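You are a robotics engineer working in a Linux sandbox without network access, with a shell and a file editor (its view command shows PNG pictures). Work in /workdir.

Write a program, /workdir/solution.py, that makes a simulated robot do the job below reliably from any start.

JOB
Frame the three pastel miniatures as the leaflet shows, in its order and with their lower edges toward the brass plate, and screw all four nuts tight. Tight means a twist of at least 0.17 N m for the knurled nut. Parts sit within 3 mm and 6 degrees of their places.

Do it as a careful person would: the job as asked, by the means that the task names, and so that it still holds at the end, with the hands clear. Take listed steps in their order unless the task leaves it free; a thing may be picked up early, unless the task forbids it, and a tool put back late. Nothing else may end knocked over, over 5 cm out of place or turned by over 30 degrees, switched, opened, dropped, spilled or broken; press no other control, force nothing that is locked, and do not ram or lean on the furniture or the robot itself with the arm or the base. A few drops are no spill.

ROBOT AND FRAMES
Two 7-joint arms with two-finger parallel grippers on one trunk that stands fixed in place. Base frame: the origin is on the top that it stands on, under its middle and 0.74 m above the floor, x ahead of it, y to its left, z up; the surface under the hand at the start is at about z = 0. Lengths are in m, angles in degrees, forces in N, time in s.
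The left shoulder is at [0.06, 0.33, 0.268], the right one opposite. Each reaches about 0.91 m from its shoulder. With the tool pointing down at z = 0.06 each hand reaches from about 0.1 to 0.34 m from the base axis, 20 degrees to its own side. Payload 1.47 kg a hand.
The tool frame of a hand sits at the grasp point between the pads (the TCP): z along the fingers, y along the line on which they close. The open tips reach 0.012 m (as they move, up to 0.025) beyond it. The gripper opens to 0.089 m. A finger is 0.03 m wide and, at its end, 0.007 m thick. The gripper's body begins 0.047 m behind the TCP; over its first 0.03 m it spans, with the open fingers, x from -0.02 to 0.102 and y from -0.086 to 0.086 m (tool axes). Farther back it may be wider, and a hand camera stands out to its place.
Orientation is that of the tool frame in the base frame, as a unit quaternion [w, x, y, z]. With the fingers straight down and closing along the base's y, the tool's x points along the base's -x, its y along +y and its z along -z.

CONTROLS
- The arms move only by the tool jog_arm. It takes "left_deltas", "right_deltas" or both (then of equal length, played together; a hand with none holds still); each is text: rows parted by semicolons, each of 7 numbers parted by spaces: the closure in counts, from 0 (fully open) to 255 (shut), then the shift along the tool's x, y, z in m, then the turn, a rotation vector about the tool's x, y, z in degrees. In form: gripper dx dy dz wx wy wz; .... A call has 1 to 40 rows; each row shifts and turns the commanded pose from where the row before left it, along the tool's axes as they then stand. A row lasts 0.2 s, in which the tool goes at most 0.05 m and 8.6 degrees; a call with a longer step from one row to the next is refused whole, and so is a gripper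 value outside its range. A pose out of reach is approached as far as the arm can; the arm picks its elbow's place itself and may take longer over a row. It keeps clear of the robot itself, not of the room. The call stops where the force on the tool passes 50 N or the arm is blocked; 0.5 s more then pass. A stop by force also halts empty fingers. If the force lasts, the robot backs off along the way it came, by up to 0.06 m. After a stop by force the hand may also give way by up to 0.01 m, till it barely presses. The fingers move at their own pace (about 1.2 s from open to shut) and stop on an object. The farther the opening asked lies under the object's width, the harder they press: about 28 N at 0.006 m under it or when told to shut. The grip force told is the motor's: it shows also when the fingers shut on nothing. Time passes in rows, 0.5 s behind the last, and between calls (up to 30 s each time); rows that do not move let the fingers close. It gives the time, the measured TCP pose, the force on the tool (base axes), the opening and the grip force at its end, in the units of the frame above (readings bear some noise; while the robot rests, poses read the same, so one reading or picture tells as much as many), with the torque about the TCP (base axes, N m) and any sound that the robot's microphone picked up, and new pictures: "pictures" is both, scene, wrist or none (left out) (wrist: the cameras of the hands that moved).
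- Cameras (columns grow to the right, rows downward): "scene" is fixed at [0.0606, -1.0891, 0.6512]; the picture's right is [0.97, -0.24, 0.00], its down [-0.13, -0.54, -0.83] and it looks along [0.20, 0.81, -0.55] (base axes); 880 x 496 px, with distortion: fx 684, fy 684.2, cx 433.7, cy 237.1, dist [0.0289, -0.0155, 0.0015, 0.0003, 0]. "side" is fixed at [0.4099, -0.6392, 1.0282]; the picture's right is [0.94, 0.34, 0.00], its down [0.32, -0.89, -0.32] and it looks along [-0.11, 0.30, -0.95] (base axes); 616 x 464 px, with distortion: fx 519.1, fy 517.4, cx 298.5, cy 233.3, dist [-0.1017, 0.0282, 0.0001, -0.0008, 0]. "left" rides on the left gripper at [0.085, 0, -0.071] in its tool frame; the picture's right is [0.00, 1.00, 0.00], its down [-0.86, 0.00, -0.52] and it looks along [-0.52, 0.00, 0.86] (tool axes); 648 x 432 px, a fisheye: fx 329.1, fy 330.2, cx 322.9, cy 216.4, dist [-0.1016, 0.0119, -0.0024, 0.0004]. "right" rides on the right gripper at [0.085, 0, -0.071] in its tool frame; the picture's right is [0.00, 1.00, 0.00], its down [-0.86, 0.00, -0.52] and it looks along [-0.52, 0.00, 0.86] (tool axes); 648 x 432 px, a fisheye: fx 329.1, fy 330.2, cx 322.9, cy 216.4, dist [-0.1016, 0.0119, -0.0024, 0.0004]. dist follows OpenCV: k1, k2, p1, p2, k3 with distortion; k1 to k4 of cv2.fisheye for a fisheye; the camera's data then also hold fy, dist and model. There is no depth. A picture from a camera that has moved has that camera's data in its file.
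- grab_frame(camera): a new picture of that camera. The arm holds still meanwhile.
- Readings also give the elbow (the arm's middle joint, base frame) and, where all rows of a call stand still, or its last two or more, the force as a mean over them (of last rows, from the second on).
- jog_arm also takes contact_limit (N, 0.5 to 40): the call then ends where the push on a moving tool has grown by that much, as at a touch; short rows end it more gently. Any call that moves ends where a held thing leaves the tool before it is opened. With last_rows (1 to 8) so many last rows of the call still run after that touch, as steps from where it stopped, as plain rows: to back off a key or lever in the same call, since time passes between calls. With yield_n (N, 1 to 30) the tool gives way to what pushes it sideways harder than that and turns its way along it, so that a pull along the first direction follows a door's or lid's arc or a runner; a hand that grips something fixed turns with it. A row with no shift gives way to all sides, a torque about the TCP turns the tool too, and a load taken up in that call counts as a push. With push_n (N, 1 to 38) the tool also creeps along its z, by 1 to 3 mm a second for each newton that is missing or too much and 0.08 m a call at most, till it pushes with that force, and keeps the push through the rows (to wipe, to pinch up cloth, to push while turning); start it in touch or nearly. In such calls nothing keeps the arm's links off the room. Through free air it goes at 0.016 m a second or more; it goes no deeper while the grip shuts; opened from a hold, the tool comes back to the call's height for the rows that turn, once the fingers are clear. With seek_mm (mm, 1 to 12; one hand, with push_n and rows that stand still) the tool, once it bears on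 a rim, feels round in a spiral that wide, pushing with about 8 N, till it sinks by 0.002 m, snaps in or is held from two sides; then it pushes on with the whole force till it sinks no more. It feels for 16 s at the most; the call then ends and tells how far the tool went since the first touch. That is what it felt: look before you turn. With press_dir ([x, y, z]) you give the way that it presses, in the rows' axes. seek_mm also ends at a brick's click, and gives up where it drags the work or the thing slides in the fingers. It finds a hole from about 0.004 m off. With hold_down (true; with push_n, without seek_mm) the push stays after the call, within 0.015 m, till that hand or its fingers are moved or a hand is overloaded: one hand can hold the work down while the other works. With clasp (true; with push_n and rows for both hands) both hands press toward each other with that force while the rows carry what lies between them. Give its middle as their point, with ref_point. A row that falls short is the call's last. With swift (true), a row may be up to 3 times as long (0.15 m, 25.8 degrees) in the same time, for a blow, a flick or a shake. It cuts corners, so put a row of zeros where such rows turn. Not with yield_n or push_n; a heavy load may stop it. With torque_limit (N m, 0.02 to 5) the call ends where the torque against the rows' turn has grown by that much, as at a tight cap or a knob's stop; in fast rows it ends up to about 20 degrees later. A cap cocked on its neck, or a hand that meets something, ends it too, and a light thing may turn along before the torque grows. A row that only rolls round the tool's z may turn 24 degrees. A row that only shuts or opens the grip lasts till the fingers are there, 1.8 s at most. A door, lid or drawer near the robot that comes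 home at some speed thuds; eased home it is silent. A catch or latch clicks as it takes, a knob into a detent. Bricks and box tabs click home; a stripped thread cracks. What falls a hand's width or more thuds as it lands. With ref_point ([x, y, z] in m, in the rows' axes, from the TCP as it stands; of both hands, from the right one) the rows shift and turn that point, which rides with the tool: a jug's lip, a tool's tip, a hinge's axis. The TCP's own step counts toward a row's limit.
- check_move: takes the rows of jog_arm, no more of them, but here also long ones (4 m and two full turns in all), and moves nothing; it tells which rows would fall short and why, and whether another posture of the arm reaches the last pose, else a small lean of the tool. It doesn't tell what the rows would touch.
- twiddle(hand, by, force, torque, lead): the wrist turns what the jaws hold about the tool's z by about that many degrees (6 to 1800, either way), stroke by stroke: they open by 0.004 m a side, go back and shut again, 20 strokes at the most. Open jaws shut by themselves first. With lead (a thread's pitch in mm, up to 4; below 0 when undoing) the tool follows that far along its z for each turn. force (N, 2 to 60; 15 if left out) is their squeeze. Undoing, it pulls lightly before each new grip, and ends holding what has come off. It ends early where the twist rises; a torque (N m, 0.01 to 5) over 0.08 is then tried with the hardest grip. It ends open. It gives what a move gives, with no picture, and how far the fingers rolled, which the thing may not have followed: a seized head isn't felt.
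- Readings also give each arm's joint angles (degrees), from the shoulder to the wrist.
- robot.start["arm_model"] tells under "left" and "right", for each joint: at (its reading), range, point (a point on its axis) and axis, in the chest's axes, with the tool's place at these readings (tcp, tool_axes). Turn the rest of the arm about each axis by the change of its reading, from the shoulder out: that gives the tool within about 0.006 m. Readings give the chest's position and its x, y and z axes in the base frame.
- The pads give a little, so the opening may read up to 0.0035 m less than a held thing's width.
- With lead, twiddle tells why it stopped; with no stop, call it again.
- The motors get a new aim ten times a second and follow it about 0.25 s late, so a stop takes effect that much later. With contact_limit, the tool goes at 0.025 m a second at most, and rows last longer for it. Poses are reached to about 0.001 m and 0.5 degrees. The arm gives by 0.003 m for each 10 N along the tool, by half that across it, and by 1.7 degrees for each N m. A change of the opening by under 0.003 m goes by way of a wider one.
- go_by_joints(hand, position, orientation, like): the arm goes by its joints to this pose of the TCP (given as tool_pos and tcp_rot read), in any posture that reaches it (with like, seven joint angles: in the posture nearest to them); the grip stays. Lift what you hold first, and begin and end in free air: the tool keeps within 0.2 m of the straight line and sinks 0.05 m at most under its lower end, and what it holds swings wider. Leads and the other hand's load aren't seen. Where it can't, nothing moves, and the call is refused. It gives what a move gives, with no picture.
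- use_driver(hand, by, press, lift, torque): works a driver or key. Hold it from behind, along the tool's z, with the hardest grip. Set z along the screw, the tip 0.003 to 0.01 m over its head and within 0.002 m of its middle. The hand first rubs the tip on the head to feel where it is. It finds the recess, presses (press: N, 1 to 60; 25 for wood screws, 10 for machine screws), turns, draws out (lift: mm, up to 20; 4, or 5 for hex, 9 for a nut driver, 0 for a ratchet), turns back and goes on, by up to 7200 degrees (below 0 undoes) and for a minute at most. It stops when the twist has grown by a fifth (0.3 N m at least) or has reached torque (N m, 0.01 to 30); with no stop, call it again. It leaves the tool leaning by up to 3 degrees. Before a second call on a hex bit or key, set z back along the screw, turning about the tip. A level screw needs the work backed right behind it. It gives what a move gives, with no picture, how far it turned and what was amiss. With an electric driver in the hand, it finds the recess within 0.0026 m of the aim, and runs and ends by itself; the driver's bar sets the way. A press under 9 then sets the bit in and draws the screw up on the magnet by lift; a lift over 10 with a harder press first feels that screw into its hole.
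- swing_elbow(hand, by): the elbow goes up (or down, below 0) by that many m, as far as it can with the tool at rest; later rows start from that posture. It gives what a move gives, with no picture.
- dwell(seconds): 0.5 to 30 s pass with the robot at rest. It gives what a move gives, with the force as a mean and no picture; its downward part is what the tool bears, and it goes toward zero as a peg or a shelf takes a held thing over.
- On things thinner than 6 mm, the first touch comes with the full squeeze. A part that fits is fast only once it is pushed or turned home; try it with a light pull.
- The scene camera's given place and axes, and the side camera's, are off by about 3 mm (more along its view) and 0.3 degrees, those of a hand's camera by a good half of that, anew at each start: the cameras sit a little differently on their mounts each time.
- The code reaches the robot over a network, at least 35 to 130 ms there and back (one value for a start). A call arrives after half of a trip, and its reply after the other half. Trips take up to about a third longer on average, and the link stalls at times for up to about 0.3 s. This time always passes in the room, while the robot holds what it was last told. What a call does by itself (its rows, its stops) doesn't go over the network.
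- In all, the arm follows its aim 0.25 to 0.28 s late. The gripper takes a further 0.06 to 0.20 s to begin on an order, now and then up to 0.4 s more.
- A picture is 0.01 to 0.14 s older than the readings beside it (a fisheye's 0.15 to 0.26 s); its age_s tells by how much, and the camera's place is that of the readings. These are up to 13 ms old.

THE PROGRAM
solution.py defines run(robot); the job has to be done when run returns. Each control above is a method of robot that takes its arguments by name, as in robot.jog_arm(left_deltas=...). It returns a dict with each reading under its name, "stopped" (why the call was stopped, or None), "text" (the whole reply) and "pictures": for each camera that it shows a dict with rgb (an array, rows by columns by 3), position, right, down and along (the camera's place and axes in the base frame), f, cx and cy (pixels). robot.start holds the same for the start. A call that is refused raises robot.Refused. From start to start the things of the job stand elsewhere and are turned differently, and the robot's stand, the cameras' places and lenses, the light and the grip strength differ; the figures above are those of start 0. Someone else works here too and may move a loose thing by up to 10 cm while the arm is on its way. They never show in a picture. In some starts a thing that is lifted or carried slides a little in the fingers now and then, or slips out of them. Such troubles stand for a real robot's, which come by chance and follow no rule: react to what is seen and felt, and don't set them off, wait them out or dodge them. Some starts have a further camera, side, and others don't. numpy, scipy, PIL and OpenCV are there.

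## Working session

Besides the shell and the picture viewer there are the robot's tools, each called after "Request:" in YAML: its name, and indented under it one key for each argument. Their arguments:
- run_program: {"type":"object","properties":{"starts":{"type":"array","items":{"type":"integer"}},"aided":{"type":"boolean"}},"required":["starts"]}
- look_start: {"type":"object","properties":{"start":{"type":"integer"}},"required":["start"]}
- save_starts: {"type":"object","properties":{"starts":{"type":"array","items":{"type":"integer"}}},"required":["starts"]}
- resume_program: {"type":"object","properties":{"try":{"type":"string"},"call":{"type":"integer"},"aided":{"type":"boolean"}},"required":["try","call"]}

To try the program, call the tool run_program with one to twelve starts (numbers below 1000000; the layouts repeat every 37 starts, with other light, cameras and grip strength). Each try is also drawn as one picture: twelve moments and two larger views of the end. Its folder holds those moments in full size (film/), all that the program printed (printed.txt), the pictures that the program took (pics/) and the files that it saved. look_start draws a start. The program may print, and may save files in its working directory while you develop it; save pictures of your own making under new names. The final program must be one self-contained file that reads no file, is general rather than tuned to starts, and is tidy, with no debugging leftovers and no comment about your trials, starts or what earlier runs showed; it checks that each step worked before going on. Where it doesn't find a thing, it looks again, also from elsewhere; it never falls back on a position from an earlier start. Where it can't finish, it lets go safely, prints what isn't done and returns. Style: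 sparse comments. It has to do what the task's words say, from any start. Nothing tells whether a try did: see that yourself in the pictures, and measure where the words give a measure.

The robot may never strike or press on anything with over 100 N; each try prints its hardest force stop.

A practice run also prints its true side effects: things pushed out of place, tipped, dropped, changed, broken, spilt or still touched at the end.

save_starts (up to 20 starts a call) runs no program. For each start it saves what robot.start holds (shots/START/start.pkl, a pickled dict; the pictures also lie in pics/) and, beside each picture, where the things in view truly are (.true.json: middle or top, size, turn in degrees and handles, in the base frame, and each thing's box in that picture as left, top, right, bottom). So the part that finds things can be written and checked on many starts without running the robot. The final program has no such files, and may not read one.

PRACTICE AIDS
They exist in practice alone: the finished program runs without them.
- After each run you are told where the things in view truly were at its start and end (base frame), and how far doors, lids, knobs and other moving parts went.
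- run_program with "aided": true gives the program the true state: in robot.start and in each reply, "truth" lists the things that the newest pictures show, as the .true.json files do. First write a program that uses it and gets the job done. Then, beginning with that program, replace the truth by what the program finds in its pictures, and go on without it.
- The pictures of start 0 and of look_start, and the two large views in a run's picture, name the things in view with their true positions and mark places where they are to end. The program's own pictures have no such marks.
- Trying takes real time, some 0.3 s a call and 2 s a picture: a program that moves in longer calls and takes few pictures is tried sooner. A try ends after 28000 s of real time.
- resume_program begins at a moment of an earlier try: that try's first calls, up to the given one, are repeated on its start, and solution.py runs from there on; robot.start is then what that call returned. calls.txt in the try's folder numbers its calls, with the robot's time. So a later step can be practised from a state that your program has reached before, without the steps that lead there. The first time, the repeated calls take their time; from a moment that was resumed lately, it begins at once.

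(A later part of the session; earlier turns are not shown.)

View /workdir/v/a.png

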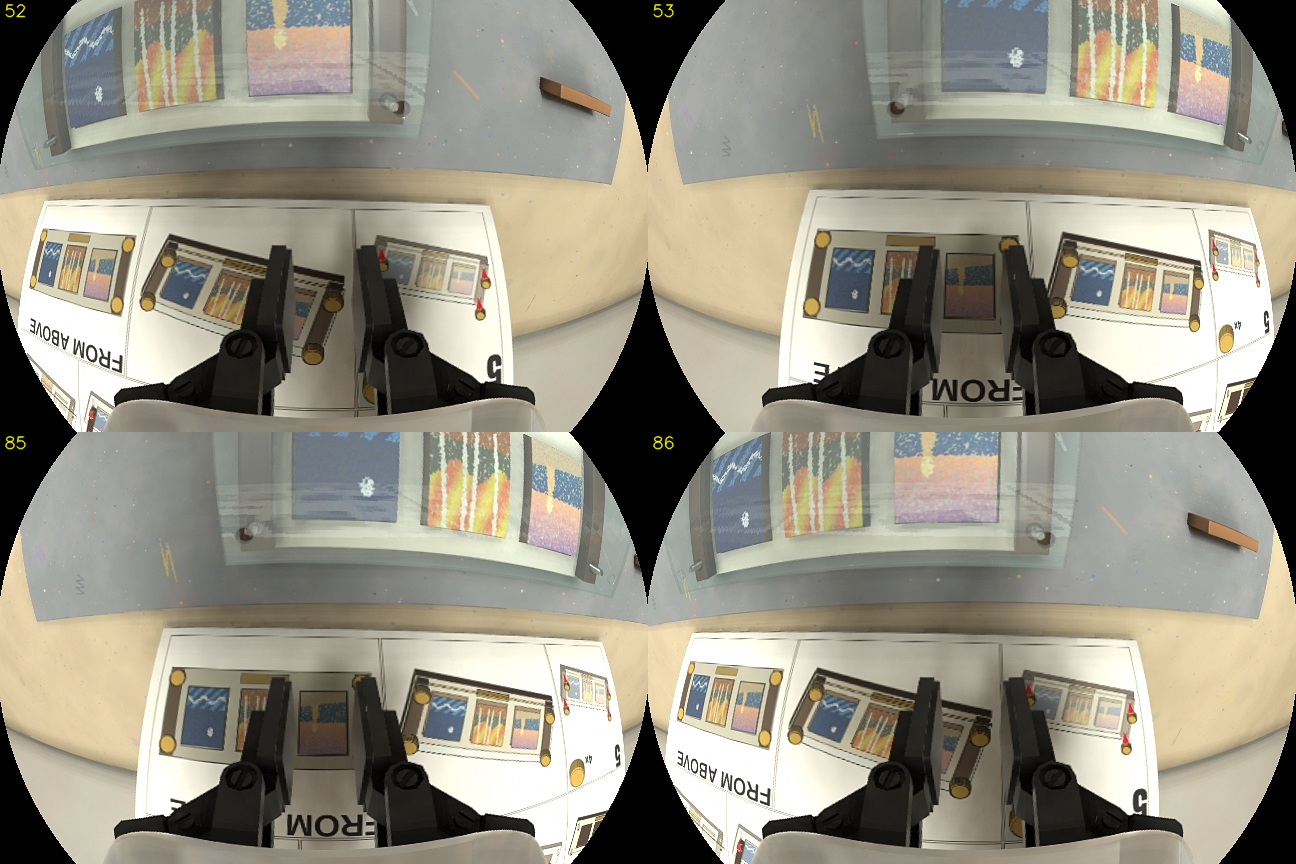

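```bash
cd /workdir/dev; wc -l p[0-9]_*.py; cat p0_head.py p1_geom.py p2_kin.py
```

```text
    30 p0_head.py
   160 p1_geom.py
   136 p2_kin.py
    68 p3_cam.py
   248 p4_fit.py
   178 p5_parts.py
   221 p6_hand.py
   267 p7_bench.py
   237 p7_scout.py
   407 p8_handle.py
   312 p9_job.py
  2264 total
"""Frames three miniatures: sets them into their windows, adds the spacer bars and the pane, tightens the nuts."""
import collections
import contextlib
import copy
import itertools

import cv2
import numpy as np
from scipy.spatial import ConvexHull
from scipy.spatial.transform import Rotation

X, Y, Z = np.eye(3)

# Lengths in m, angles in degrees. A part's origin is the middle of its top face, with x across it and y
# toward its upper edge. The frame's origin is on its mat: x along the windows, y away from the brass plate.
SIZE = {"miniature": (0.054, 0.076, 0.011), "bar": (0.018, 0.116, 0.013), "edgewise bar": (0.013, 0.116, 0.018),
        "nut": (0.025, 0.025, 0.016), "pane": (0.26, 0.12, 0.004), "frame": (0.26, 0.12, 0.015)}
ORDER = ("sunset", "birch", "moonlight")
NEEDED = {**dict.fromkeys(ORDER, 1), "bar": 2, "pane": 1, "nut": 4}
BOARD_TOP, MAT_TOP, REST_TOP, STUD_TOP = 0.010, 0.025, 0.038, 0.050
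WINDOW_X, WINDOW_Y, WINDOW_HALF, WINDOW_DEPTH = (-0.072, 0.0, 0.072), 0.004, (0.029, 0.040), 0.003
STUDS = np.array([[-0.119, -0.045], [0.119, 0.045], [0.119, -0.045], [-0.119, 0.045]])
BOARD_MIDDLE, BOARD_HALF = np.array([0, -0.055]), np.array([0.38, 0.15])
PANE_STAND = (-0.275, -0.055)
OPEN = 0.0889
THREAD_PITCH, THREAD_TURNS, TWIST = 0.001, 6, 0.24


class Trouble(Exception):
    """A step did not go as planned; whoever catches it looks again."""


# ---------------------------------------------------------------- geometry

def unit(v):
    v = np.asarray(v, float)
    return v / np.maximum(np.linalg.norm(v, axis=-1, keepdims=True), 1e-12)


def rot(axis, degrees):
    return cv2.Rodrigues(unit(axis) * np.radians(degrees))[0]


def rotvec(R):
    return Rotation.from_matrix(R).as_rotvec()


def from_axes(x, y, z):
    return Rotation.from_matrix(np.c_[x, y, z]).as_matrix()


def pose(p=(0, 0, 0), R=None):
    T = np.eye(4)
    T[:3, 3] = p
    if R is not None:
        T[:3, :3] = R
    return T


def inv(T):
    return pose(-T[:3, :3].T @ T[:3, 3], T[:3, :3].T)


def apply(T, points):
    return np.asarray(points, float) @ T[:3, :3].T + T[:3, 3]


def twist(x):
    return pose(x[:3], cv2.Rodrigues(np.array(x[3:6], float))[0])


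def shifted(T, d):
    return pose(d) @ T


def raised(T, height):
    return shifted(T, height * Z)


def turned_about(point, axis, degrees):
    return pose(point, rot(axis, degrees)) @ pose(-np.asarray(point, float))


def heading(v):
    return np.degrees(np.arctan2(v[1], v[0]))


def wrapped(degrees):
    return (degrees + 180) % 360 - 180


def tilt_of(T):
    return np.degrees(np.arccos(np.clip(T[2, 2], -1, 1)))


def level(T, z):
    return pose([T[0, 3], T[1, 3], z], rot(Z, heading(T[:3, 0])))


def gap(A, B):
    return np.linalg.norm(A[:3, 3] - B[:3, 3]), np.degrees(np.linalg.norm(rotvec(A[:3, :3].T @ B[:3, :3])))


def between(A, B, share):
    turn = rotvec(A[:3, :3].T @ B[:3, :3])
    return pose(A[:3, 3] + share * (B[:3, 3] - A[:3, 3]), A[:3, :3] @ cv2.Rodrigues(share * turn)[0])


def downward(yaw):
    """Tool pointing down with its camera toward the given heading."""
    return rot(Z, yaw) @ np.diag([1.0, -1.0, -1.0])


def sheet(T, half_x, half_y, step):
    """Grid of points on the xy plane of T: the first index runs along x, the second along y."""
    x, y = (np.arange(-round(h / step), round(h / step) + 1) * step for h in (half_x, half_y))
    return apply(T, np.stack(np.broadcast_arrays(x[:, None], y[None, :], 0.0), -1))


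def capsule(a, b, radius, n):
    """Balls, as rows of x, y, z, radius, from a to b."""
    return np.c_[np.linspace(a, b, n), np.full(n, radius)]


def placed(T, balls):
    return np.c_[apply(T, balls[:, :3]), balls[:, 3]]


def box(T, size):
    """A box that hangs from the top face at T."""
    half = np.array(size) / 2
    return inv(T @ pose([0, 0, -half[2]])), half


def block(T, low, high):
    low, high = np.array(low, float), np.array(high, float)
    return inv(T @ pose((low + high) / 2)), (high - low) / 2


def in_boxes(points, boxes):
    """The points in each box's own axes, and the boxes' half sizes."""
    back, half = (np.array(column) for column in zip(*boxes))
    return points @ back[:, :3, :3].transpose(0, 2, 1) + back[:, None, :3, 3], half[:, None]


def room_to_boxes(balls, boxes):
    local, half = in_boxes(balls[:, :3], boxes)
    d = np.abs(local) - half
    return (np.linalg.norm(np.maximum(d, 0), axis=2) + np.minimum(d.max(2), 0) - balls[:, 3]).min()


def room_to_balls(a, b):
    squares = (a[:, :3] ** 2).sum(1)[:, None] + (b[:, :3] ** 2).sum(1) - 2 * a[:, :3] @ b[:, :3].T
    return (np.sqrt(np.maximum(squares, 0)) - a[:, None, 3] - b[:, 3]).min()


def crossings(start, way, half):
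    """Where rays enter and leave boxes, in lengths of the way."""
    ends = np.stack([(-half - start) / (way + 1e-12), (half - start) / (way + 1e-12)])
    return ends.min(0).max(2), ends.max(0).min(2)


def behind(eye, points, boxes):
    local, half = in_boxes(np.vstack([eye, points]), boxes)
    enter, leave = crossings(local[:, :1], local[:, 1:] - local[:, :1], half)
    return ((enter < leave) & (enter < 0.995) & (leave > 0)).any(0)


def heights(points, boxes):
    """The height of the topmost box at each point."""
    local, half = in_boxes(np.vstack([0 * Z, Z, points * [1, 1, 0]]), boxes)
    enter, leave = crossings(local[:, 2:], local[:, 1:2] - local[:, :1], half)
    return np.where(enter < leave, leave, 0).max(0)


def settled(foot, middle, half_height, boxes):
    """The pose of a body's middle once its foot, points about the origin, has come to rest on the boxes."""
    up = Z
    for _ in range(2):
        under = middle - half_height * up
        points = under + foot - np.outer(foot @ up, up)
        points[:, 2] = heights(points, boxes)
        if np.ptp(points[:, 2]) < 1e-4:
            return pose([*middle[:2], points[0, 2] + half_height])
        planes = ConvexHull(np.vstack([points, middle - Z])).equations
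        planes = planes[planes[:, 2] > 0.01]
        tops = -(planes[:, :2] @ middle[:2] + planes[:, 3]) / planes[:, 2]
        up = unit(planes[tops.argmin(), :3] * [1, 1, 0] + max(planes[tops.argmin(), 2], 0.7) * Z)
    lean = rot(np.cross(Z, up), np.degrees(np.arccos(min(up[2], 1))))
    return pose([*middle[:2], tops.min() + half_height / up[2]], lean)


# ---------------------------------------------------------------- the robot's shape

class Chain:
    def __init__(self, model, chest):
        self.at = np.radians(model["at"])
        self.low, self.high = (np.radians(model["range"]) + [0.05, -0.05]).T
        self.points = apply(chest, model["point"])
        self.axes = unit(np.array(model["axis"]) @ chest[:3, :3].T)
        self.tool = chest @ pose(model["tcp"], from_axes(*model["tool_axes"]))
        self.cross = np.array([np.cross(np.eye(3), a) for a in self.axes])
        self.square = self.cross @ self.cross
        self.shoulder = self.points[0]
        self.mirror = np.sign(self.axes[0][2])

    def forward(self, q):
        d = (q - self.at)[:, None, None]
        steps = np.tile(np.eye(4), (7, 1, 1))
        steps[:, :3, :3] += np.sin(d) * self.cross + (1 - np.cos(d)) * self.square
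        steps[:, :3, 3] = self.points - np.einsum("nij,nj->ni", steps[:, :3, :3], self.points)
        for i in range(1, 7):
            steps[i] = steps[i - 1] @ steps[i]
        points = np.einsum("nij,nj->ni", steps[:, :3, :3], self.points) + steps[:, :3, 3]
        return steps[6] @ self.tool, points, np.einsum("nij,nj->ni", steps[:, :3, :3], self.axes)

    def solve(self, T, seed):
        q, best = np.clip(seed, self.low, self.high), []
        for _ in range(40):
            now, points, axes = self.forward(q)
            e = np.r_[T[:3, 3] - now[:3, 3], 0.3 * cv2.Rodrigues(T[:3, :3] @ now[:3, :3].T)[0].ravel()]
            best.append(np.linalg.norm(e))
            if best[-1] < 3e-4:
                return q
            if len(best) > 6 and best[-1] > 0.85 * best[-6]:
                break
            J = np.vstack([np.cross(axes, now[:3, 3] - points).T, 0.3 * axes.T])
            for _ in range(2):
                step = J.T @ np.linalg.solve(J @ J.T + (1e-5 + 0.02 * best[-1]) * np.eye(6), e)
                stuck = (q + step < self.low) | (q + step > self.high)
                if not stuck.any():
                    break
                J = J * np.where(stuck, 0.05, 1)
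            q = np.clip(q + step / max(1, np.abs(step).max() / 0.5), self.low, self.high)
        return None

    def seeds(self, T):
        """Joint angles to start a search from: the elbow up first, then swung aside."""
        wrist = T[:3, 3] - 0.27 * T[:3, 2] - self.shoulder
        if not 0.15 < np.linalg.norm(wrist) < 0.76:
            return
        ahead, span = heading(wrist), np.hypot(*wrist[:2])
        for elbow, bent in itertools.product((0, 30, -30, 60, -60, 90, -90), (1, -1)):
            q = np.radians([self.mirror * ahead - 0.5 * elbow, np.interp(span, [0.2, 0.45, 0.7], [-5, 15, 60]), elbow,
                            np.interp(span, [0.2, 0.5, 0.7], [165, 125, 70]), 0, 0, 0])
            straight, _, axes = self.forward(q)
            bend = bent * np.cross(axes[5], straight[:3, 2])
            q[4] = np.arctan2(np.cross(axes[4], bend) @ T[:3, 2], bend @ T[:3, 2])
            if abs(q[4]) > 2.1:
                continue
            q[5] = bent * np.arccos(np.clip(straight[:3, 2] @ T[:3, 2], -1, 1))
            R = self.forward(q)[0][:3, :3].T @ T[:3, :3]
            q[6] = self.mirror * np.arctan2(R[1, 0] - R[0, 1], R[0, 0] + R[1, 1])
            yield q

    def arcs(self, A, B):
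        """Runs of tool poses from A to B that swing round the shoulder and turn mainly about the vertical."""
        foot, turn = self.shoulder * [1, 1, 0], Rotation.from_matrix(B[:3, :3] @ A[:3, :3].T).as_quat()
        ends = np.array([[np.hypot(*p[:2]), heading(p), p[2]] for p in (A[:3, 3] - foot, B[:3, 3] - foot)])
        swing = ends[1, 1] - ends[0, 1]
        twisted = wrapped(2 * np.degrees(np.arctan2(turn[2], turn[3])) - swing)
        for (wider, higher), roll in itertools.product(((0, 0), (0, 0.05), (0.08, 0.03), (-0.08, 0.05), (0, 0.12)),
                                                       (twisted, twisted - np.copysign(360, twisted))):
            n = int(max(abs(swing + roll) / 14, abs(roll) / 14, abs(swing) / 6, gap(A, B)[0] / 0.035, 6))
            tipping, run = pose(R=rot(Z, -swing - roll) @ B[:3, :3]), []
            for share in np.arange(1, n) / n:
                bow = min(1, 4 * share, 4 - 4 * share)
                span, bearing, z = ends[0] + share * (ends[1] - ends[0]) + [bow * wider, 0, bow * higher]
                run.append(pose(foot + rot(Z, bearing) @ [span, 0, z],
                                rot(Z, share * (swing + roll)) @ between(A, tipping, share)[:3, :3]))
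            yield run + [B]

    def balls(self, q):
        """The links from the foot to the wrist."""
        T, p, a = self.forward(q)
        up, fore, side = unit(p[2] - p[1]), self.mirror * a[4], self.mirror * a
        wrist = p[6] - T[:3, 2] * (T[:3, 2] @ (p[6] - p[5]))
        bend = p[5] - 0.19 * fore
        ends = np.array([p[0] - 0.26 * Z, p[0], p[1], p[1] + 0.06 * side[1], p[1] + 0.06 * side[1] + 0.07 * up, p[2],
                         p[3], p[3] - 0.07 * side[3], p[3] - 0.07 * side[3], bend, bend, p[5] - 0.045 * side[5],
                         p[5], wrist, wrist, T[:3, 3] - 0.16 * T[:3, 2]])
        link = LINKS[:, 0].astype(int)
        return T, np.c_[ends[2 * link] + LINKS[:, 1:2] * (ends[2 * link + 1] - ends[2 * link]), LINKS[:, 2]]


LINKS = np.array([(link, share, radius) for link, (radius, n) in enumerate(
    [(0.055, 7), (0.062, 2), (0.06, 5), (0.058, 2), (0.055, 4), (0.045, 6), (0.046, 3), (0.043, 3)])
    for share in np.linspace(0, 1, n)])
MAST = np.vstack([capsule([0, 0, 0.1], [-0.155, 0, 0.72], 0.022, 22), [[0.012, 0, 0.01, 0.052], [-0.1, 0, 0.9, 0.15]],
                  capsule([-0.09, 0, 0.09], [0.06, 0, 0.09], 0.035, 6)])
MOUNT = pose([0.085, 0, -0.071], from_axes([0, 1, 0], [-0.8564, 0, -0.5163], [-0.5163, 0, 0.8564]))


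def linkage(opening):
    return np.arcsin((np.clip(opening, 0, OPEN) / 2 - 0.009) / 0.055)


def reach(opening):
    """How far the finger tips stand out beyond the TCP."""
    return 0.055 * np.cos(linkage(opening)) - 0.0298


def hand_balls(opening):
    """Fingers, gripper body and camera in the tool frame."""
    tip, pad, knee = reach(opening), opening / 2, linkage(opening) + 0.452
    half = [capsule([-0.0115, pad + 0.0035, tip - back], [0.0115, pad + 0.0035, tip - back], 0.0035, 5)
            for back in (0.0035, 0.009, 0.015)]
    half.append(capsule([-0.0125, pad + 0.006, tip - 0.001], [0.0125, pad + 0.006, tip - 0.001], 0.001, 3))
    half += [capsule([-0.008, pad + 0.007, tip - back], [0.008, pad + 0.007, tip - back], 0.007, 3)
             for back in (0.024, 0.034)]
    half.append(capsule([-0.008, pad + 0.018, tip - 0.05], [0.008, pad + 0.018, tip - 0.05], 0.011, 2))
    y, z = 0.035 + 0.0503 * np.sin(knee), 0.0503 * np.cos(knee) - 0.0909
    half.append(capsule([-0.01, y, z], [0.01, y, z], 0.0065, 3))
    half.append(capsule([0, 0.016, -0.1], [0, 0.008, -0.15], 0.037, 3))
    half = np.vstack(half)
    return np.vstack([half, half * [1, -1, 1, 1], capsule([0.089, 0, -0.078], [0.045, 0, -0.14], 0.019, 4),
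                      [[0.089, 0.008, -0.075, 0.019], [0.089, -0.008, -0.075, 0.019], [-0.05, 0, -0.15, 0.028]]])


def part_balls(kind):
    w, l, t = SIZE[kind]
    if kind == "nut":
        return np.array([[0.005 * np.cos(a), 0.005 * np.sin(a), -t / 2, t / 2] for a in np.arange(6) * np.pi / 3])
    d = min(w, t)
    x, y, z = (np.linspace(-1, 1, int(np.ceil(s / 0.02)) + 1 if s > d else 1) * (s - d) / 2 for s in (w, l, t))
    return np.array([[a, b, c - t / 2, d / 2] for a in x for b in y for c in z])
```

```bash
cd /workdir/dev; cat p6_hand.py
```

```text
# ---------------------------------------------------------------- one arm and its hand

class Hand:
    def __init__(self, robot, side, readings):
        self.robot, self.side, self.readings = robot, side, readings
        self.chain = Chain(robot.start["arm_model"][side],
                           pose(readings["chest position"], np.array(readings["chest axes"]).T))
        self.mount, self.aim, self.asked = MOUNT, self.pose, OPEN
        self.load = self.hold = self.grip = self.waits = None
        self.parked = False

    def read(self, name):
        return self.readings[f"{self.side}_{name}"]

    @property
    def pose(self):
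        w, x, y, z = self.read("tcp_rot")
        return pose(self.read("tool_pos"), Rotation.from_quat([x, y, z, w]).as_matrix())

    @property
    def joints(self):
        return np.radians(self.read("joint angles"))

    @property
    def holds(self):
        return self.read("gripper_force") > 5 and self.read("opening") > self.asked + 0.0015

    def shape(self):
        """The hand and its load in the tool frame."""
        balls = hand_balls(self.read("opening"))
        return np.vstack([balls, placed(self.hold, part_balls(self.load.kind))]) if self.load else balls

    def balls(self, opaque=False):
        shape = hand_balls(self.read("opening")) if opaque and self.load and self.load.kind == "pane" else self.shape()
        return np.vstack([self.chain.balls(self.joints)[1], placed(self.pose, shape)])

    def call(self, control, **arguments):
        try:
            reply = getattr(self.robot, control)(**arguments)
        except self.robot.Refused as refusal:
            raise Trouble(f"{control} was refused: {refusal}")
        self.readings.update(reply)
        if self.load and not self.holds:
            part, self.load, self.aim = self.load, None, self.pose
            part.T = self.pose @ self.hold
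            raise Trouble(f"the {part.name} slipped out of the fingers")
        return reply

    def rest(self):
        """Lets the arm come to rest; where it has missed its aim, the next move makes up for that."""
        self.call("dwell", seconds=0.5)
        distance, angle = gap(self.aim, self.pose)
        if distance > 0.0012 or angle > 0.8:
            self.aim = self.pose

    def arrive(self, goal, reply):
        self.aim = self.pose if reply["stopped"] else goal
        distance, angle = gap(goal, self.pose)
        if distance > 0.004 or angle > 2.5:
            self.rest()
            distance, angle = gap(goal, self.pose)
        if reply["stopped"] or distance > 0.012 or angle > 5:
            raise Trouble(reply["stopped"] or f"the {self.side} hand fell short")

    def rows(self, start, goal, opening, step):
        distance, angle = gap(start, goal)
        n = int(max(1, np.ceil(distance / step), np.ceil(angle / min(8, 600 * step))))
        closure = int(np.clip(round((OPEN - opening) / 0.0003496), 0, 255))
        poses = [between(start, goal, i / n) for i in range(n + 1)]
        steps = [inv(a) @ b for a, b in zip(poses, poses[1:])]
        return [f"{closure} " + " ".join(f"{v:.6f}" for v in np.r_[s[:3, 3], np.degrees(rotvec(s[:3, :3]))])
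                for s in steps]

    def follow(self, path, step=0.02):
        """Goes through pairs of tool pose and opening."""
        rows, start, self.parked = [], self.aim, False
        for goal, opening in path:
            rows += self.rows(start, goal, opening, step)
            start, self.asked = goal, opening
        for i in range(0, len(rows), 40):
            reply = self.call("jog_arm", **{f"{self.side}_deltas": "; ".join(rows[i:i + 40])})
            if reply["stopped"]:
                break
        self.arrive(start, reply)

    def move(self, *poses, step=0.02):
        self.follow([(T, self.asked) for T in poses], step)

    def feel(self, goal, force, step=0.002):
        """Goes toward the goal until something pushes back; tells how far short of it that was."""
        way, self.parked = goal[:3, 3] - self.aim[:3, 3], False
        rows = self.rows(self.aim, goal, self.asked, max(step, np.linalg.norm(way) / 39))[:40]
        reply = self.call("jog_arm", contact_limit=force, **{f"{self.side}_deltas": "; ".join(rows)})
        if not reply["stopped"]:
            self.arrive(goal, reply)
            return 0.0
        short = float(np.clip((goal[:3, 3] - self.pose[:3, 3]) @ unit(way), 1e-6, np.linalg.norm(way)))
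        self.aim = between(goal, self.aim, short / np.linalg.norm(way))
        return short

    def press(self, force, rows):
        """Pushes straight down, giving way to all sides, so that a part finds its own way onto a stud."""
        self.call("jog_arm", push_n=force, yield_n=1, press_dir=(-self.aim[2, :3]).tolist(),
                  **{f"{self.side}_deltas": "; ".join(self.rows(self.aim, self.aim, self.asked, 0.02) * rows)})
        self.aim = self.pose

    def strain(self):
        self.call("dwell", seconds=0.6)
        return np.r_[self.read("ft_force"), self.read("wrist_torque")]

    def open(self, opening, rows=1):
        if self.load and opening > self.asked:
            self.load.T, self.load = self.pose @ self.hold, None
        self.follow([(self.aim, min(opening, OPEN))] * rows)

    def swing(self, q, goal):
        x, y, z, w = Rotation.from_matrix(goal[:3, :3]).as_quat().tolist()
        self.parked = False
        self.arrive(goal, self.call("go_by_joints", hand=self.side, position=goal[:3, 3].tolist(),
                                    orientation=[w, x, y, z], like=np.degrees(q).tolist()))

    def look(self):
        self.rest()
        view = View(self.robot.grab_frame(camera=self.side)["pictures"][self.side], self.pose @ self.mount)
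        view.tool = self.pose
        view.blank(placed(self.pose, hand_balls(self.read("opening"))))
        return view


class Space:
    """What one arm has to keep clear of, and how it gets about in between."""

    def __init__(self, hand, balls, boxes):
        self.chain, self.boxes = hand.chain, boxes
        self.balls = np.vstack([MAST, balls])
        self.foot = hand.chain.balls(hand.joints)[1][:7]

    def tool_room(self, T, shape):
        balls = placed(T, shape)
        return min(room_to_boxes(balls, self.boxes), room_to_balls(balls, np.vstack([self.balls, self.foot])) - 0.01)

    def arm_room(self, q, shape, margin):
        T, links = self.chain.balls(q)
        hand = placed(T, shape)
        return min(room_to_boxes(links[7:], self.boxes) - 0.015, room_to_boxes(hand, self.boxes) - margin,
                   room_to_balls(np.vstack([links[9:], hand]), self.balls) - 0.012,
                   room_to_balls(np.vstack([links[22:], hand]), links[:13]) - 0.012)

    def follow(self, q, poses):
        """The joint angles at each pose, when the arm goes on from q by small moves."""
        run = [q]
        for T in poses:
            run.append(self.chain.solve(T, run[-1]))
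            if run[-1] is None or np.abs(run[-1] - run[-2]).max() > 0.8:
                return None
        return run

    def serves(self, q, poses, shape):
        run = self.follow(q, poses)
        return run is not None and all(self.arm_room(later, shape, -1) >= 0 for later in run[1:])

    def postures(self, poses, shape, margin=0.01):
        """Joint angles for the first pose from which the others follow by small moves."""
        if self.tool_room(poses[0], shape) >= margin:
            for seed in self.chain.seeds(poses[0]):
                q = self.chain.solve(poses[0], seed)
                if q is not None and self.arm_room(q, shape, margin) >= 0 and self.serves(q, poses[1:], shape):
                    yield q

    def posture(self, poses, shape):
        return next(self.postures(poses, shape), None)

    def ease(self, q, poses):
        """The least room on such a run, counting the joints' distance from their stops too."""
        return min(min(self.arm_room(now, hand_balls(OPEN), -1), 0.2 * (now - self.chain.low).min(),
                       0.2 * (self.chain.high - now).min()) for now in self.follow(q, poses))

    def carry(self, q, start, poses, shape):
        """A run of tool poses that takes a load from start to the first pose, and the joint angles at its end."""
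        if self.posture(poses, shape) is not None:
            slack = min(0, self.arm_room(q, shape, 0.008) - 0.002)
            for path in self.chain.arcs(start, poses[0]):
                run = self.follow(q, path)
                if (run and self.serves(run[-1], poses[1:], shape)
                        and all(self.arm_room(now, shape, 0.008) >= slack for now in run[1:])):
                    return path, run[-1]
        return None

    def route(self, start, end, shape):
        """Joint angles to go through, each leg a straight and nearly level run of the joints."""
        slack = min(0, self.arm_room(start, shape, 0.008) - 0.002)

        def clear(a, b):
            n = int(np.abs(b - a).max() / 0.05) + 2
            return all(self.arm_room(a + (b - a) * s, shape, 0.008) >= slack
                       for s in sorted(np.arange(1, n) / n, key=lambda s: abs(s - 0.5)))

        def lifted(q, height):
            above = self.chain.solve(raised(self.chain.forward(q)[0], height), q)
            return q if above is None else above

        def detour(spread):
            return np.clip((start + end) / 2 + random.normal(0, spread, 7), self.chain.low, self.chain.high)

        random = np.random.default_rng(0)
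        ways = itertools.chain([[]], ([lifted(start, h), lifted(end, h)] for h in (0.04, 0.1, 0.18)),
                               ([lifted(start, 0.06), detour(0.2 + 0.005 * i), lifted(end, 0.06)] for i in range(120)))
        for way in ways:
            stops = [start, *way, end]
            if all(clear(a, b) for a, b in zip(stops, stops[1:])):
                return [q for a, b in zip(stops, stops[1:]) for q in self.legs(a, b)]
        return None

    def legs(self, a, b):
        ends = [self.chain.forward(q)[0][:3, 3] for q in (a, b)]
        middle = self.chain.forward((a + b) / 2)[0][:3, 3]
        if (np.linalg.norm(middle - np.mean(ends, 0)) > 0.1 or middle[2] < min(ends[0][2], ends[1][2]) - 0.02):
            return self.legs(a, (a + b) / 2) + self.legs((a + b) / 2, b)
        return [b] if np.abs(b - a).max() > 1e-6 else []
```

```bash
cd /workdir/dev; cat p9_job.py
```

```text
# ---------------------------------------------------------------- the pane

class EdgeGrip:
    """Holds the pane by its near edge, one finger under it, skewed so that the wrist keeps clear of the robot.

    The lower finger's deeper side crosses that edge at x, with its tip in by depth."""
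    WIDE, SHUT = 0.056, SIZE["pane"][2]

    def __init__(self, skew, side, x, depth):
        self.skew, self.side, self.x, self.depth = skew, side, x, depth
        ahead = rot(Z, -skew) @ Y
        self.R = from_axes(np.cross(-side * Z, ahead), -side * Z, ahead)
        self.T = self.tool(np.eye(4), 0, self.SHUT, depth)

    @classmethod
    def planned(cls, skew, shift):
        side, slant = np.sign(skew), np.radians(skew)
        return cls(skew, side, shift - side * 0.015 / np.cos(slant), 0.021 + 0.015 * abs(np.tan(slant)))

    def as_held(self, hold):
        tool = inv(hold)
        tip = apply(tool, [-0.015, 0, reach(self.SHUT)])
        depth = (tip[1] + SIZE["pane"][1] / 2) / tool[1, 2]
        return EdgeGrip(90 - heading(tool[:3, 2]), self.side, tip[0] - depth * tool[0, 2], depth)

    def tool(self, pane, dip, opening, depth):
        edge = pose([self.x, -SIZE["pane"][1] / 2, -self.SHUT], rot(np.cross(Z, self.R[:, 2]), dip) @ self.R)
        return pane @ edge @ pose([0.015, -self.side * opening / 2, depth - reach(opening)])

    def path(self, pane, hinge, keys):
        """Tool poses and openings through keys of the pane's tilt, the fingers' dip, opening and depth."""
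        keys = np.array(keys, float)
        steps = [np.linspace(a, b, 2 + int(np.max(np.abs(b - a) / [1.5, 2, 0.004, 0.002])))[1:]
                 for a, b in zip(keys, keys[1:])]
        return [(self.tool(tipped(pane, hinge, tilt), dip, opening, depth), opening)
                for tilt, dip, opening, depth in np.vstack([keys[:1], *steps])]

    def lift(self, pane):
        return self.path(pane, 0.035, [(0, 26, self.WIDE, self.depth), (5, 17, self.WIDE, self.depth),
                                       (15, 0, self.WIDE, self.depth), (15, 0, 0.012, self.depth)])

    def taking(self, pane):
        outside, lift = self.tool(pane, 26, self.WIDE, -0.012), self.lift(pane)
        return [raised(outside, 0.04), outside, lift[0][0], lift[-1][0], raised(lift[-1][0], 0.08)]

    def putting(self, seat):
        down = self.lowering(seat)
        return [over_studs(seat, 0.06) @ self.T, down[0][0], down[-1][0], backed(down[-1][0], 0.04)]

    def lowering(self, seat):
        return self.path(seat, 0.058, [(TILT, 0, self.SHUT, self.depth), (TILT, 6, 0.016, self.depth),
                                       (TILT - 0.5, 14, 0.036, self.depth - 0.004), (8, 20, 0.052, 0.016),
                                       (0, 27, 0.052, 0.009)])


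TILT = 12
PANE_SEAT = pose([0, 0, SIZE["bar"][2] + SIZE["pane"][2]])


def tipped(pane, hinge, tilt):
    """The pane with its near edge raised about a line on its underside."""
    return pane @ turned_about([0, hinge, -SIZE["pane"][2]], X, -tilt)


def over_studs(seat, height):
    """The tipped pane with its far holes straight over their studs."""
    T, hole = tipped(seat, 0.058, TILT), [0, STUDS[1, 1], -SIZE["pane"][2] / 2]
    return shifted(T, (apply(seat, hole) - apply(T, hole)) * [1, 1, 0] + height * Z)


class Framer(Handler):
    pane_home = None

    def pane_plan(self):
        """The hand and grip with the most room to take the pane to the studs, and the pane as it faces them."""
        plans, pane, seat = [], self.pane, self.frame @ PANE_SEAT
        for shift in (0, 0.012, -0.012, 0.025, -0.025):
            for hand, turn, skew in itertools.product(self.hands, (0, 180), (10, 20, 28, 35, -10, -20, -28, -35)):
                grip, space = EdgeGrip.planned(skew, shift), self.space(hand, pane, alone=True)
                T, wide = pane.T @ pose(R=rot(Z, turn)), hand_balls(grip.WIDE)
                take, put = grip.taking(T), grip.putting(seat)
                if min(space.tool_room(at, wide) for at in take[1:3]) < 0.002:
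                    continue
                first = space.posture(take, wide)
                found = first is not None and space.carry(space.follow(first, take)[-1], take[-1], put,
                                                          loaded_shape("pane", grip.SHUT, inv(grip.T)))
                if found:
                    room = min(space.ease(first, take), space.ease(found[1], put), 0.025)
                    plans.append((room - 0.0005 * len(found[0]) - abs(skew) / 9000, hand, grip, T))
            if plans and max(plan[0] for plan in plans) > 0.008:
                break
        if not plans:
            raise Trouble("no hand can take the pane to the frame")
        return max(plans, key=lambda plan: plan[0])[1:]

    def measure_pane(self):
        pane, views = self.pane, []
        for point in apply(pane.T, [[0, 0, 0], [0.08, 0, 0], [-0.08, 0, 0]]):
            hand = self.by_reach(point)[0]
            self.park(self.other(hand))
            views += filter(None, [self.look_at(hand, point, 0.2)])
        self.notice(views, pane.middle, 0.22)
        if not self.find_pane(views) and not self.find_pane(self.look_round(pane.middle)):
            raise Trouble("the pane is not to be seen")

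    def slide_pane(self, to):
        """Pushes the pane along its rests till its middle lies this far from theirs."""
        x, now, _ = apply(inv(self.stand), self.pane.middle)
        side = np.sign(now - to)
        for hand, yaw in itertools.product(self.by_reach(self.pane.middle), (0, 180)) if abs(now - to) > 0.008 else ():
            start, end = (self.stand @ pose([x, y + 0.068 * side, reach(0.002) - 0.009], downward(yaw))
                          for y in (now + 0.012 * side, to))
            self.park(self.other(hand))
            hand.open(0.002)
            if self.space(hand).tool_room(start, hand.shape()) > 0.002 and self.go(hand, raised(start, 0.04), start, end):
                if hand.feel(start, 4) or hand.feel(end, 6):
                    raise Trouble("the pane does not slide on its rests")
                hand.move(between(end, start, 0.3), raised(start, 0.05), step=0.01)
                self.pane.T = shifted(self.pane.T, (to - now) * self.stand[:3, 1])
                return self.measure_pane()

    def take_pane(self):
        pane = self.pane
        self.measure_pane()
        self.slide_pane(0)
        hand, grip, pane.T = self.pane_plan()
        self.pane_home = pane.T
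        self.park(self.other(hand))
        hand.open(grip.WIDE)
        _, outside, under, *_ = poses = grip.taking(pane.T)
        if not self.go(hand, *poses):
            raise Trouble("the hand has no way to the pane")
        hand.move(raised(outside, -0.003))
        if hand.feel(raised(under, -0.003), 4) > 0.002:
            raise Trouble("the finger met something on its way under the pane")
        hand.follow(grip.lift(pane.T))
        hand.open(0, rows=3)
        if not hand.holds:
            raise Trouble("the fingers did not close on the pane")
        hand.load, hand.hold, hand.grip, pane.T = pane, inv(grip.T) @ pose([0, 0.008, 0]), grip, None
        hand.move(poses[-1], step=0.012)
        return hand

    def fit_pane(self, views, guess):
        """Finds the pane by those of its edges that show against plain ground; also how much of its far edge shows."""
        frame = np.vstack([rectangle(0, 0, 0.1312, 0.0612, z)[:, 0] for z in (-0.015, 0)]
                          + [rectangle(0, 0, 0.129, 0.059, SIZE["bar"][2])[:, 0]])
        rim = [point + np.array([[0.008], [-0.008]]) * along + np.array([[[0.003]], [[-0.003]]]) * out
               for point, along, out in BOARD_EDGES]
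        solids = [apply(self.frame, frame)] + [apply(self.board, patch.reshape(-1, 3)) for patch in rim]
        views, best = [view.without(solids) for view in views], (guess, 0.0, 0.0)
        for off in sorted(itertools.product((0, 1, -1), (0, 1, -1, 2, -2), (0, 1, -1)), key=np.linalg.norm):
            start = guess @ pose([0.006 * off[0], 0.006 * off[1], 0], rot(Z, 3 * off[2]))
            T, support = fit(views, start, pane_outline, veiled_inside, [0.01, 0.01, 0.002, 1.5, 1, 5], (12, 6, 3),
                             faint=0.04)
            far = fit(views, T, far_edge_outline, veiled_inside, np.zeros(6), (3,), faint=0.04)[1]
            best = max(best, (T, support, far), key=lambda found: found[1] + found[2] - 25 * gap(found[0], guess)[0])
            if min(best[1:]) > 0.7:
                break
        return best

    def watch_pane(self, hand):
        """The other hand measures the held pane and the frame in the same pictures, from over each far corner.

        Tells whether it finds the pane where it was thought to be."""
        T, watcher, views = hand.pose @ hand.hold, self.other(hand), []
        for side in sorted((1, -1), key=lambda side: np.linalg.norm(apply(T, side * X) - watcher.aim[:3, 3])):
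            corner = apply(T, [[0.13 * side, 0.06, 0], [0.13 * side, 0.02, 0], [0.09 * side, 0.06, 0]])
            tries = (self.look_from(watcher, apply(self.frame, [x * side, 0.015, 0.18]), corner)
                     for x in (0.085, 0.04, 0, -0.04))
            views += itertools.islice(filter(None, tries), 1)
        self.check_frame(views)
        T, support, far = self.fit_pane(views, T)
        if support < 0.45:
            return False
        # A far edge that does not show lies over the frame, so the pane is nearer than it was thought to be.
        before, hand.hold = hand.hold, inv(hand.pose) @ T @ pose([0, -0.006 * (far < 0.25), 0])
        return gap(before, hand.hold)[0] < 0.003

    def hook_pane(self, hand, seat):
        """Lets the far holes down on their studs; tells whether both went on."""
        hand.move(over_studs(seat, 0.015) @ inv(hand.hold))
        free = hand.strain()
        for _ in range(4):
            short = hand.feel(over_studs(seat, 0.001) @ inv(hand.hold), 4)
            push = hand.strain() - free
            if push[2] > 2.5 or abs(push[3:] @ seat[:3, 1]) > 0.22:
                return False
            if short < 0.001:
                return True
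        return False

    def lay_pane(self, hand):
        pane, grip = hand.load, hand.grip
        self.carry(hand, *grip.putting(self.frame @ PANE_SEAT))
        hand.move(over_studs(self.frame @ PANE_SEAT, 0.028) @ inv(hand.hold), step=0.015)
        self.watch_pane(hand)
        for aside in (0 * X, 0 * X, -X, X, -Y, Y, -2 * X, 2 * X, -2 * Y, 2 * Y):
            for height in (0.017, 0.021, 0.025):
                hand.move(over_studs(self.frame @ PANE_SEAT, height) @ inv(hand.hold), step=0.015)
                if self.watch_pane(hand):
                    break
            self.try_park(self.other(hand))
            seat = self.frame @ PANE_SEAT @ pose(0.001 * aside)
            if self.hook_pane(hand, seat):
                break
        else:
            raise Trouble("the pane does not go onto the studs")
        down = grip.as_held(hand.hold).lowering(seat)
        hand.load = None
        hand.follow(down)
        pane.T = seat
        self.withdraw(hand)
        self.park(self.other(self.main))
        if abs(self.touch(self.main, PANE_SEAT[:3, 3], 5)) > 0.0025:
            raise Trouble("the pane does not lie on the bars")
        pane.seat = PANE_SEAT

    def put_pane_back(self, hand):
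        grip = hand.grip.as_held(hand.hold)
        _, outside, _, lifted, top = grip.taking(self.pane_home)
        self.carry(hand, top, lifted)
        hand.move(lifted, step=0.012)
        hand.load, self.pane.T = None, self.pane_home
        hand.follow(grip.lift(self.pane_home)[::-1] + [(raised(outside, -0.003), grip.WIDE)])

    def withdraw(self, hand):
        """Backs the empty hand out from between the parts, and up."""
        hand.rest()
        if hand.holds:
            hand.open(hand.read("opening") + 0.012, rows=2)
        if hand.pose[2, 3] < 0.1:
            with contextlib.suppress(Trouble):
                hand.move(backed(hand.aim, 0.024), step=0.01)
            hand.move(raised(hand.aim, 0.045), step=0.015)

    def empty_hands(self):
        for hand in self.hands:
            with contextlib.suppress(Trouble):
                if hand.load is self.pane:
                    hand.move(raised(hand.aim, max(0.001, 0.1 - hand.aim[2, 3])), step=0.012)
                    self.try_park(self.other(hand))
                    self.put_pane_back(hand)
                elif hand.load:
                    hand.move(self.above(hand.load, hand.aim @ hand.hold) @ inv(hand.hold), step=0.012)
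                    self.lay_down(hand)
            with contextlib.suppress(Trouble):
                if hand.load:
                    hand.feel(raised(hand.aim, -0.12), 3)
                    self.let_go(hand, 0.012)
                self.withdraw(hand)

    def mount(self, part):
        if part is self.pane:
            return self.lay_pane(self.take_pane())
        for seat in self.seats(part) if part.kind == "nut" and tilt_of(part.T) < 15 else ():
            if part.seat is None and np.linalg.norm((part.middle - seat[:3, 3])[:2]) < 0.003:
                self.start_nut(part, inv(self.frame) @ seat)
        if part.seat is not None:
            return self.retighten(part)
        if self.pane.seat is None and self.covers("pane", self.pane.T, part.middle, 0.03) and not any(self.picks(part)):
            self.slide_pane(-0.025 * np.sign(apply(inv(self.stand), part.middle)[1]))
        hand, direct = self.take(part)
        if not direct:
            self.lay_down(hand)
            self.recover(part)
        elif part.kind == "nut":
            self.screw_on(hand)
        else:
            self.insert(hand)

    def recover(self, part):
        """Frees the hands, forgets the part and looks for it afresh."""
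        self.empty_hands()
        if part in self.loose():
            self.parts.remove(part)
            with contextlib.suppress(Trouble):
                self.look_round(part.middle)

    def undone(self):
        """The names of the parts that are not yet in place, in the leaflet's order."""
        done = collections.Counter(p.name for p in self.seated() if p.kind != "nut" or p.tight)
        return [name for name, count in NEEDED.items() for _ in range(count - done[name])]

    def assemble(self):
        tries = collections.Counter()
        while self.undone():
            name, left = self.undone()[0], len(self.undone())
            tries[left] += 1
            if tries[left] > 24:
                raise Trouble(f"the {name} could not be put in")
            started = [p for p in self.seated() if p.kind == "nut" and not p.tight]
            part = self.pane if name == "pane" else started[0] if started else self.find(name)
            try:
                self.mount(part)
            except Trouble as trouble:
                print(f"Trying again: {trouble}.")
                self.recover(part)


def run(robot):
    framer = Framer(robot)
    try:
        framer.survey()
        framer.assemble()
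    except Trouble as trouble:
        print(f"Stopped: {trouble}. Not done: {', '.join(framer.undone())}.")
        framer.empty_hands()
    for hand in framer.hands if framer.board is not None else ():
        framer.try_park(hand)
```

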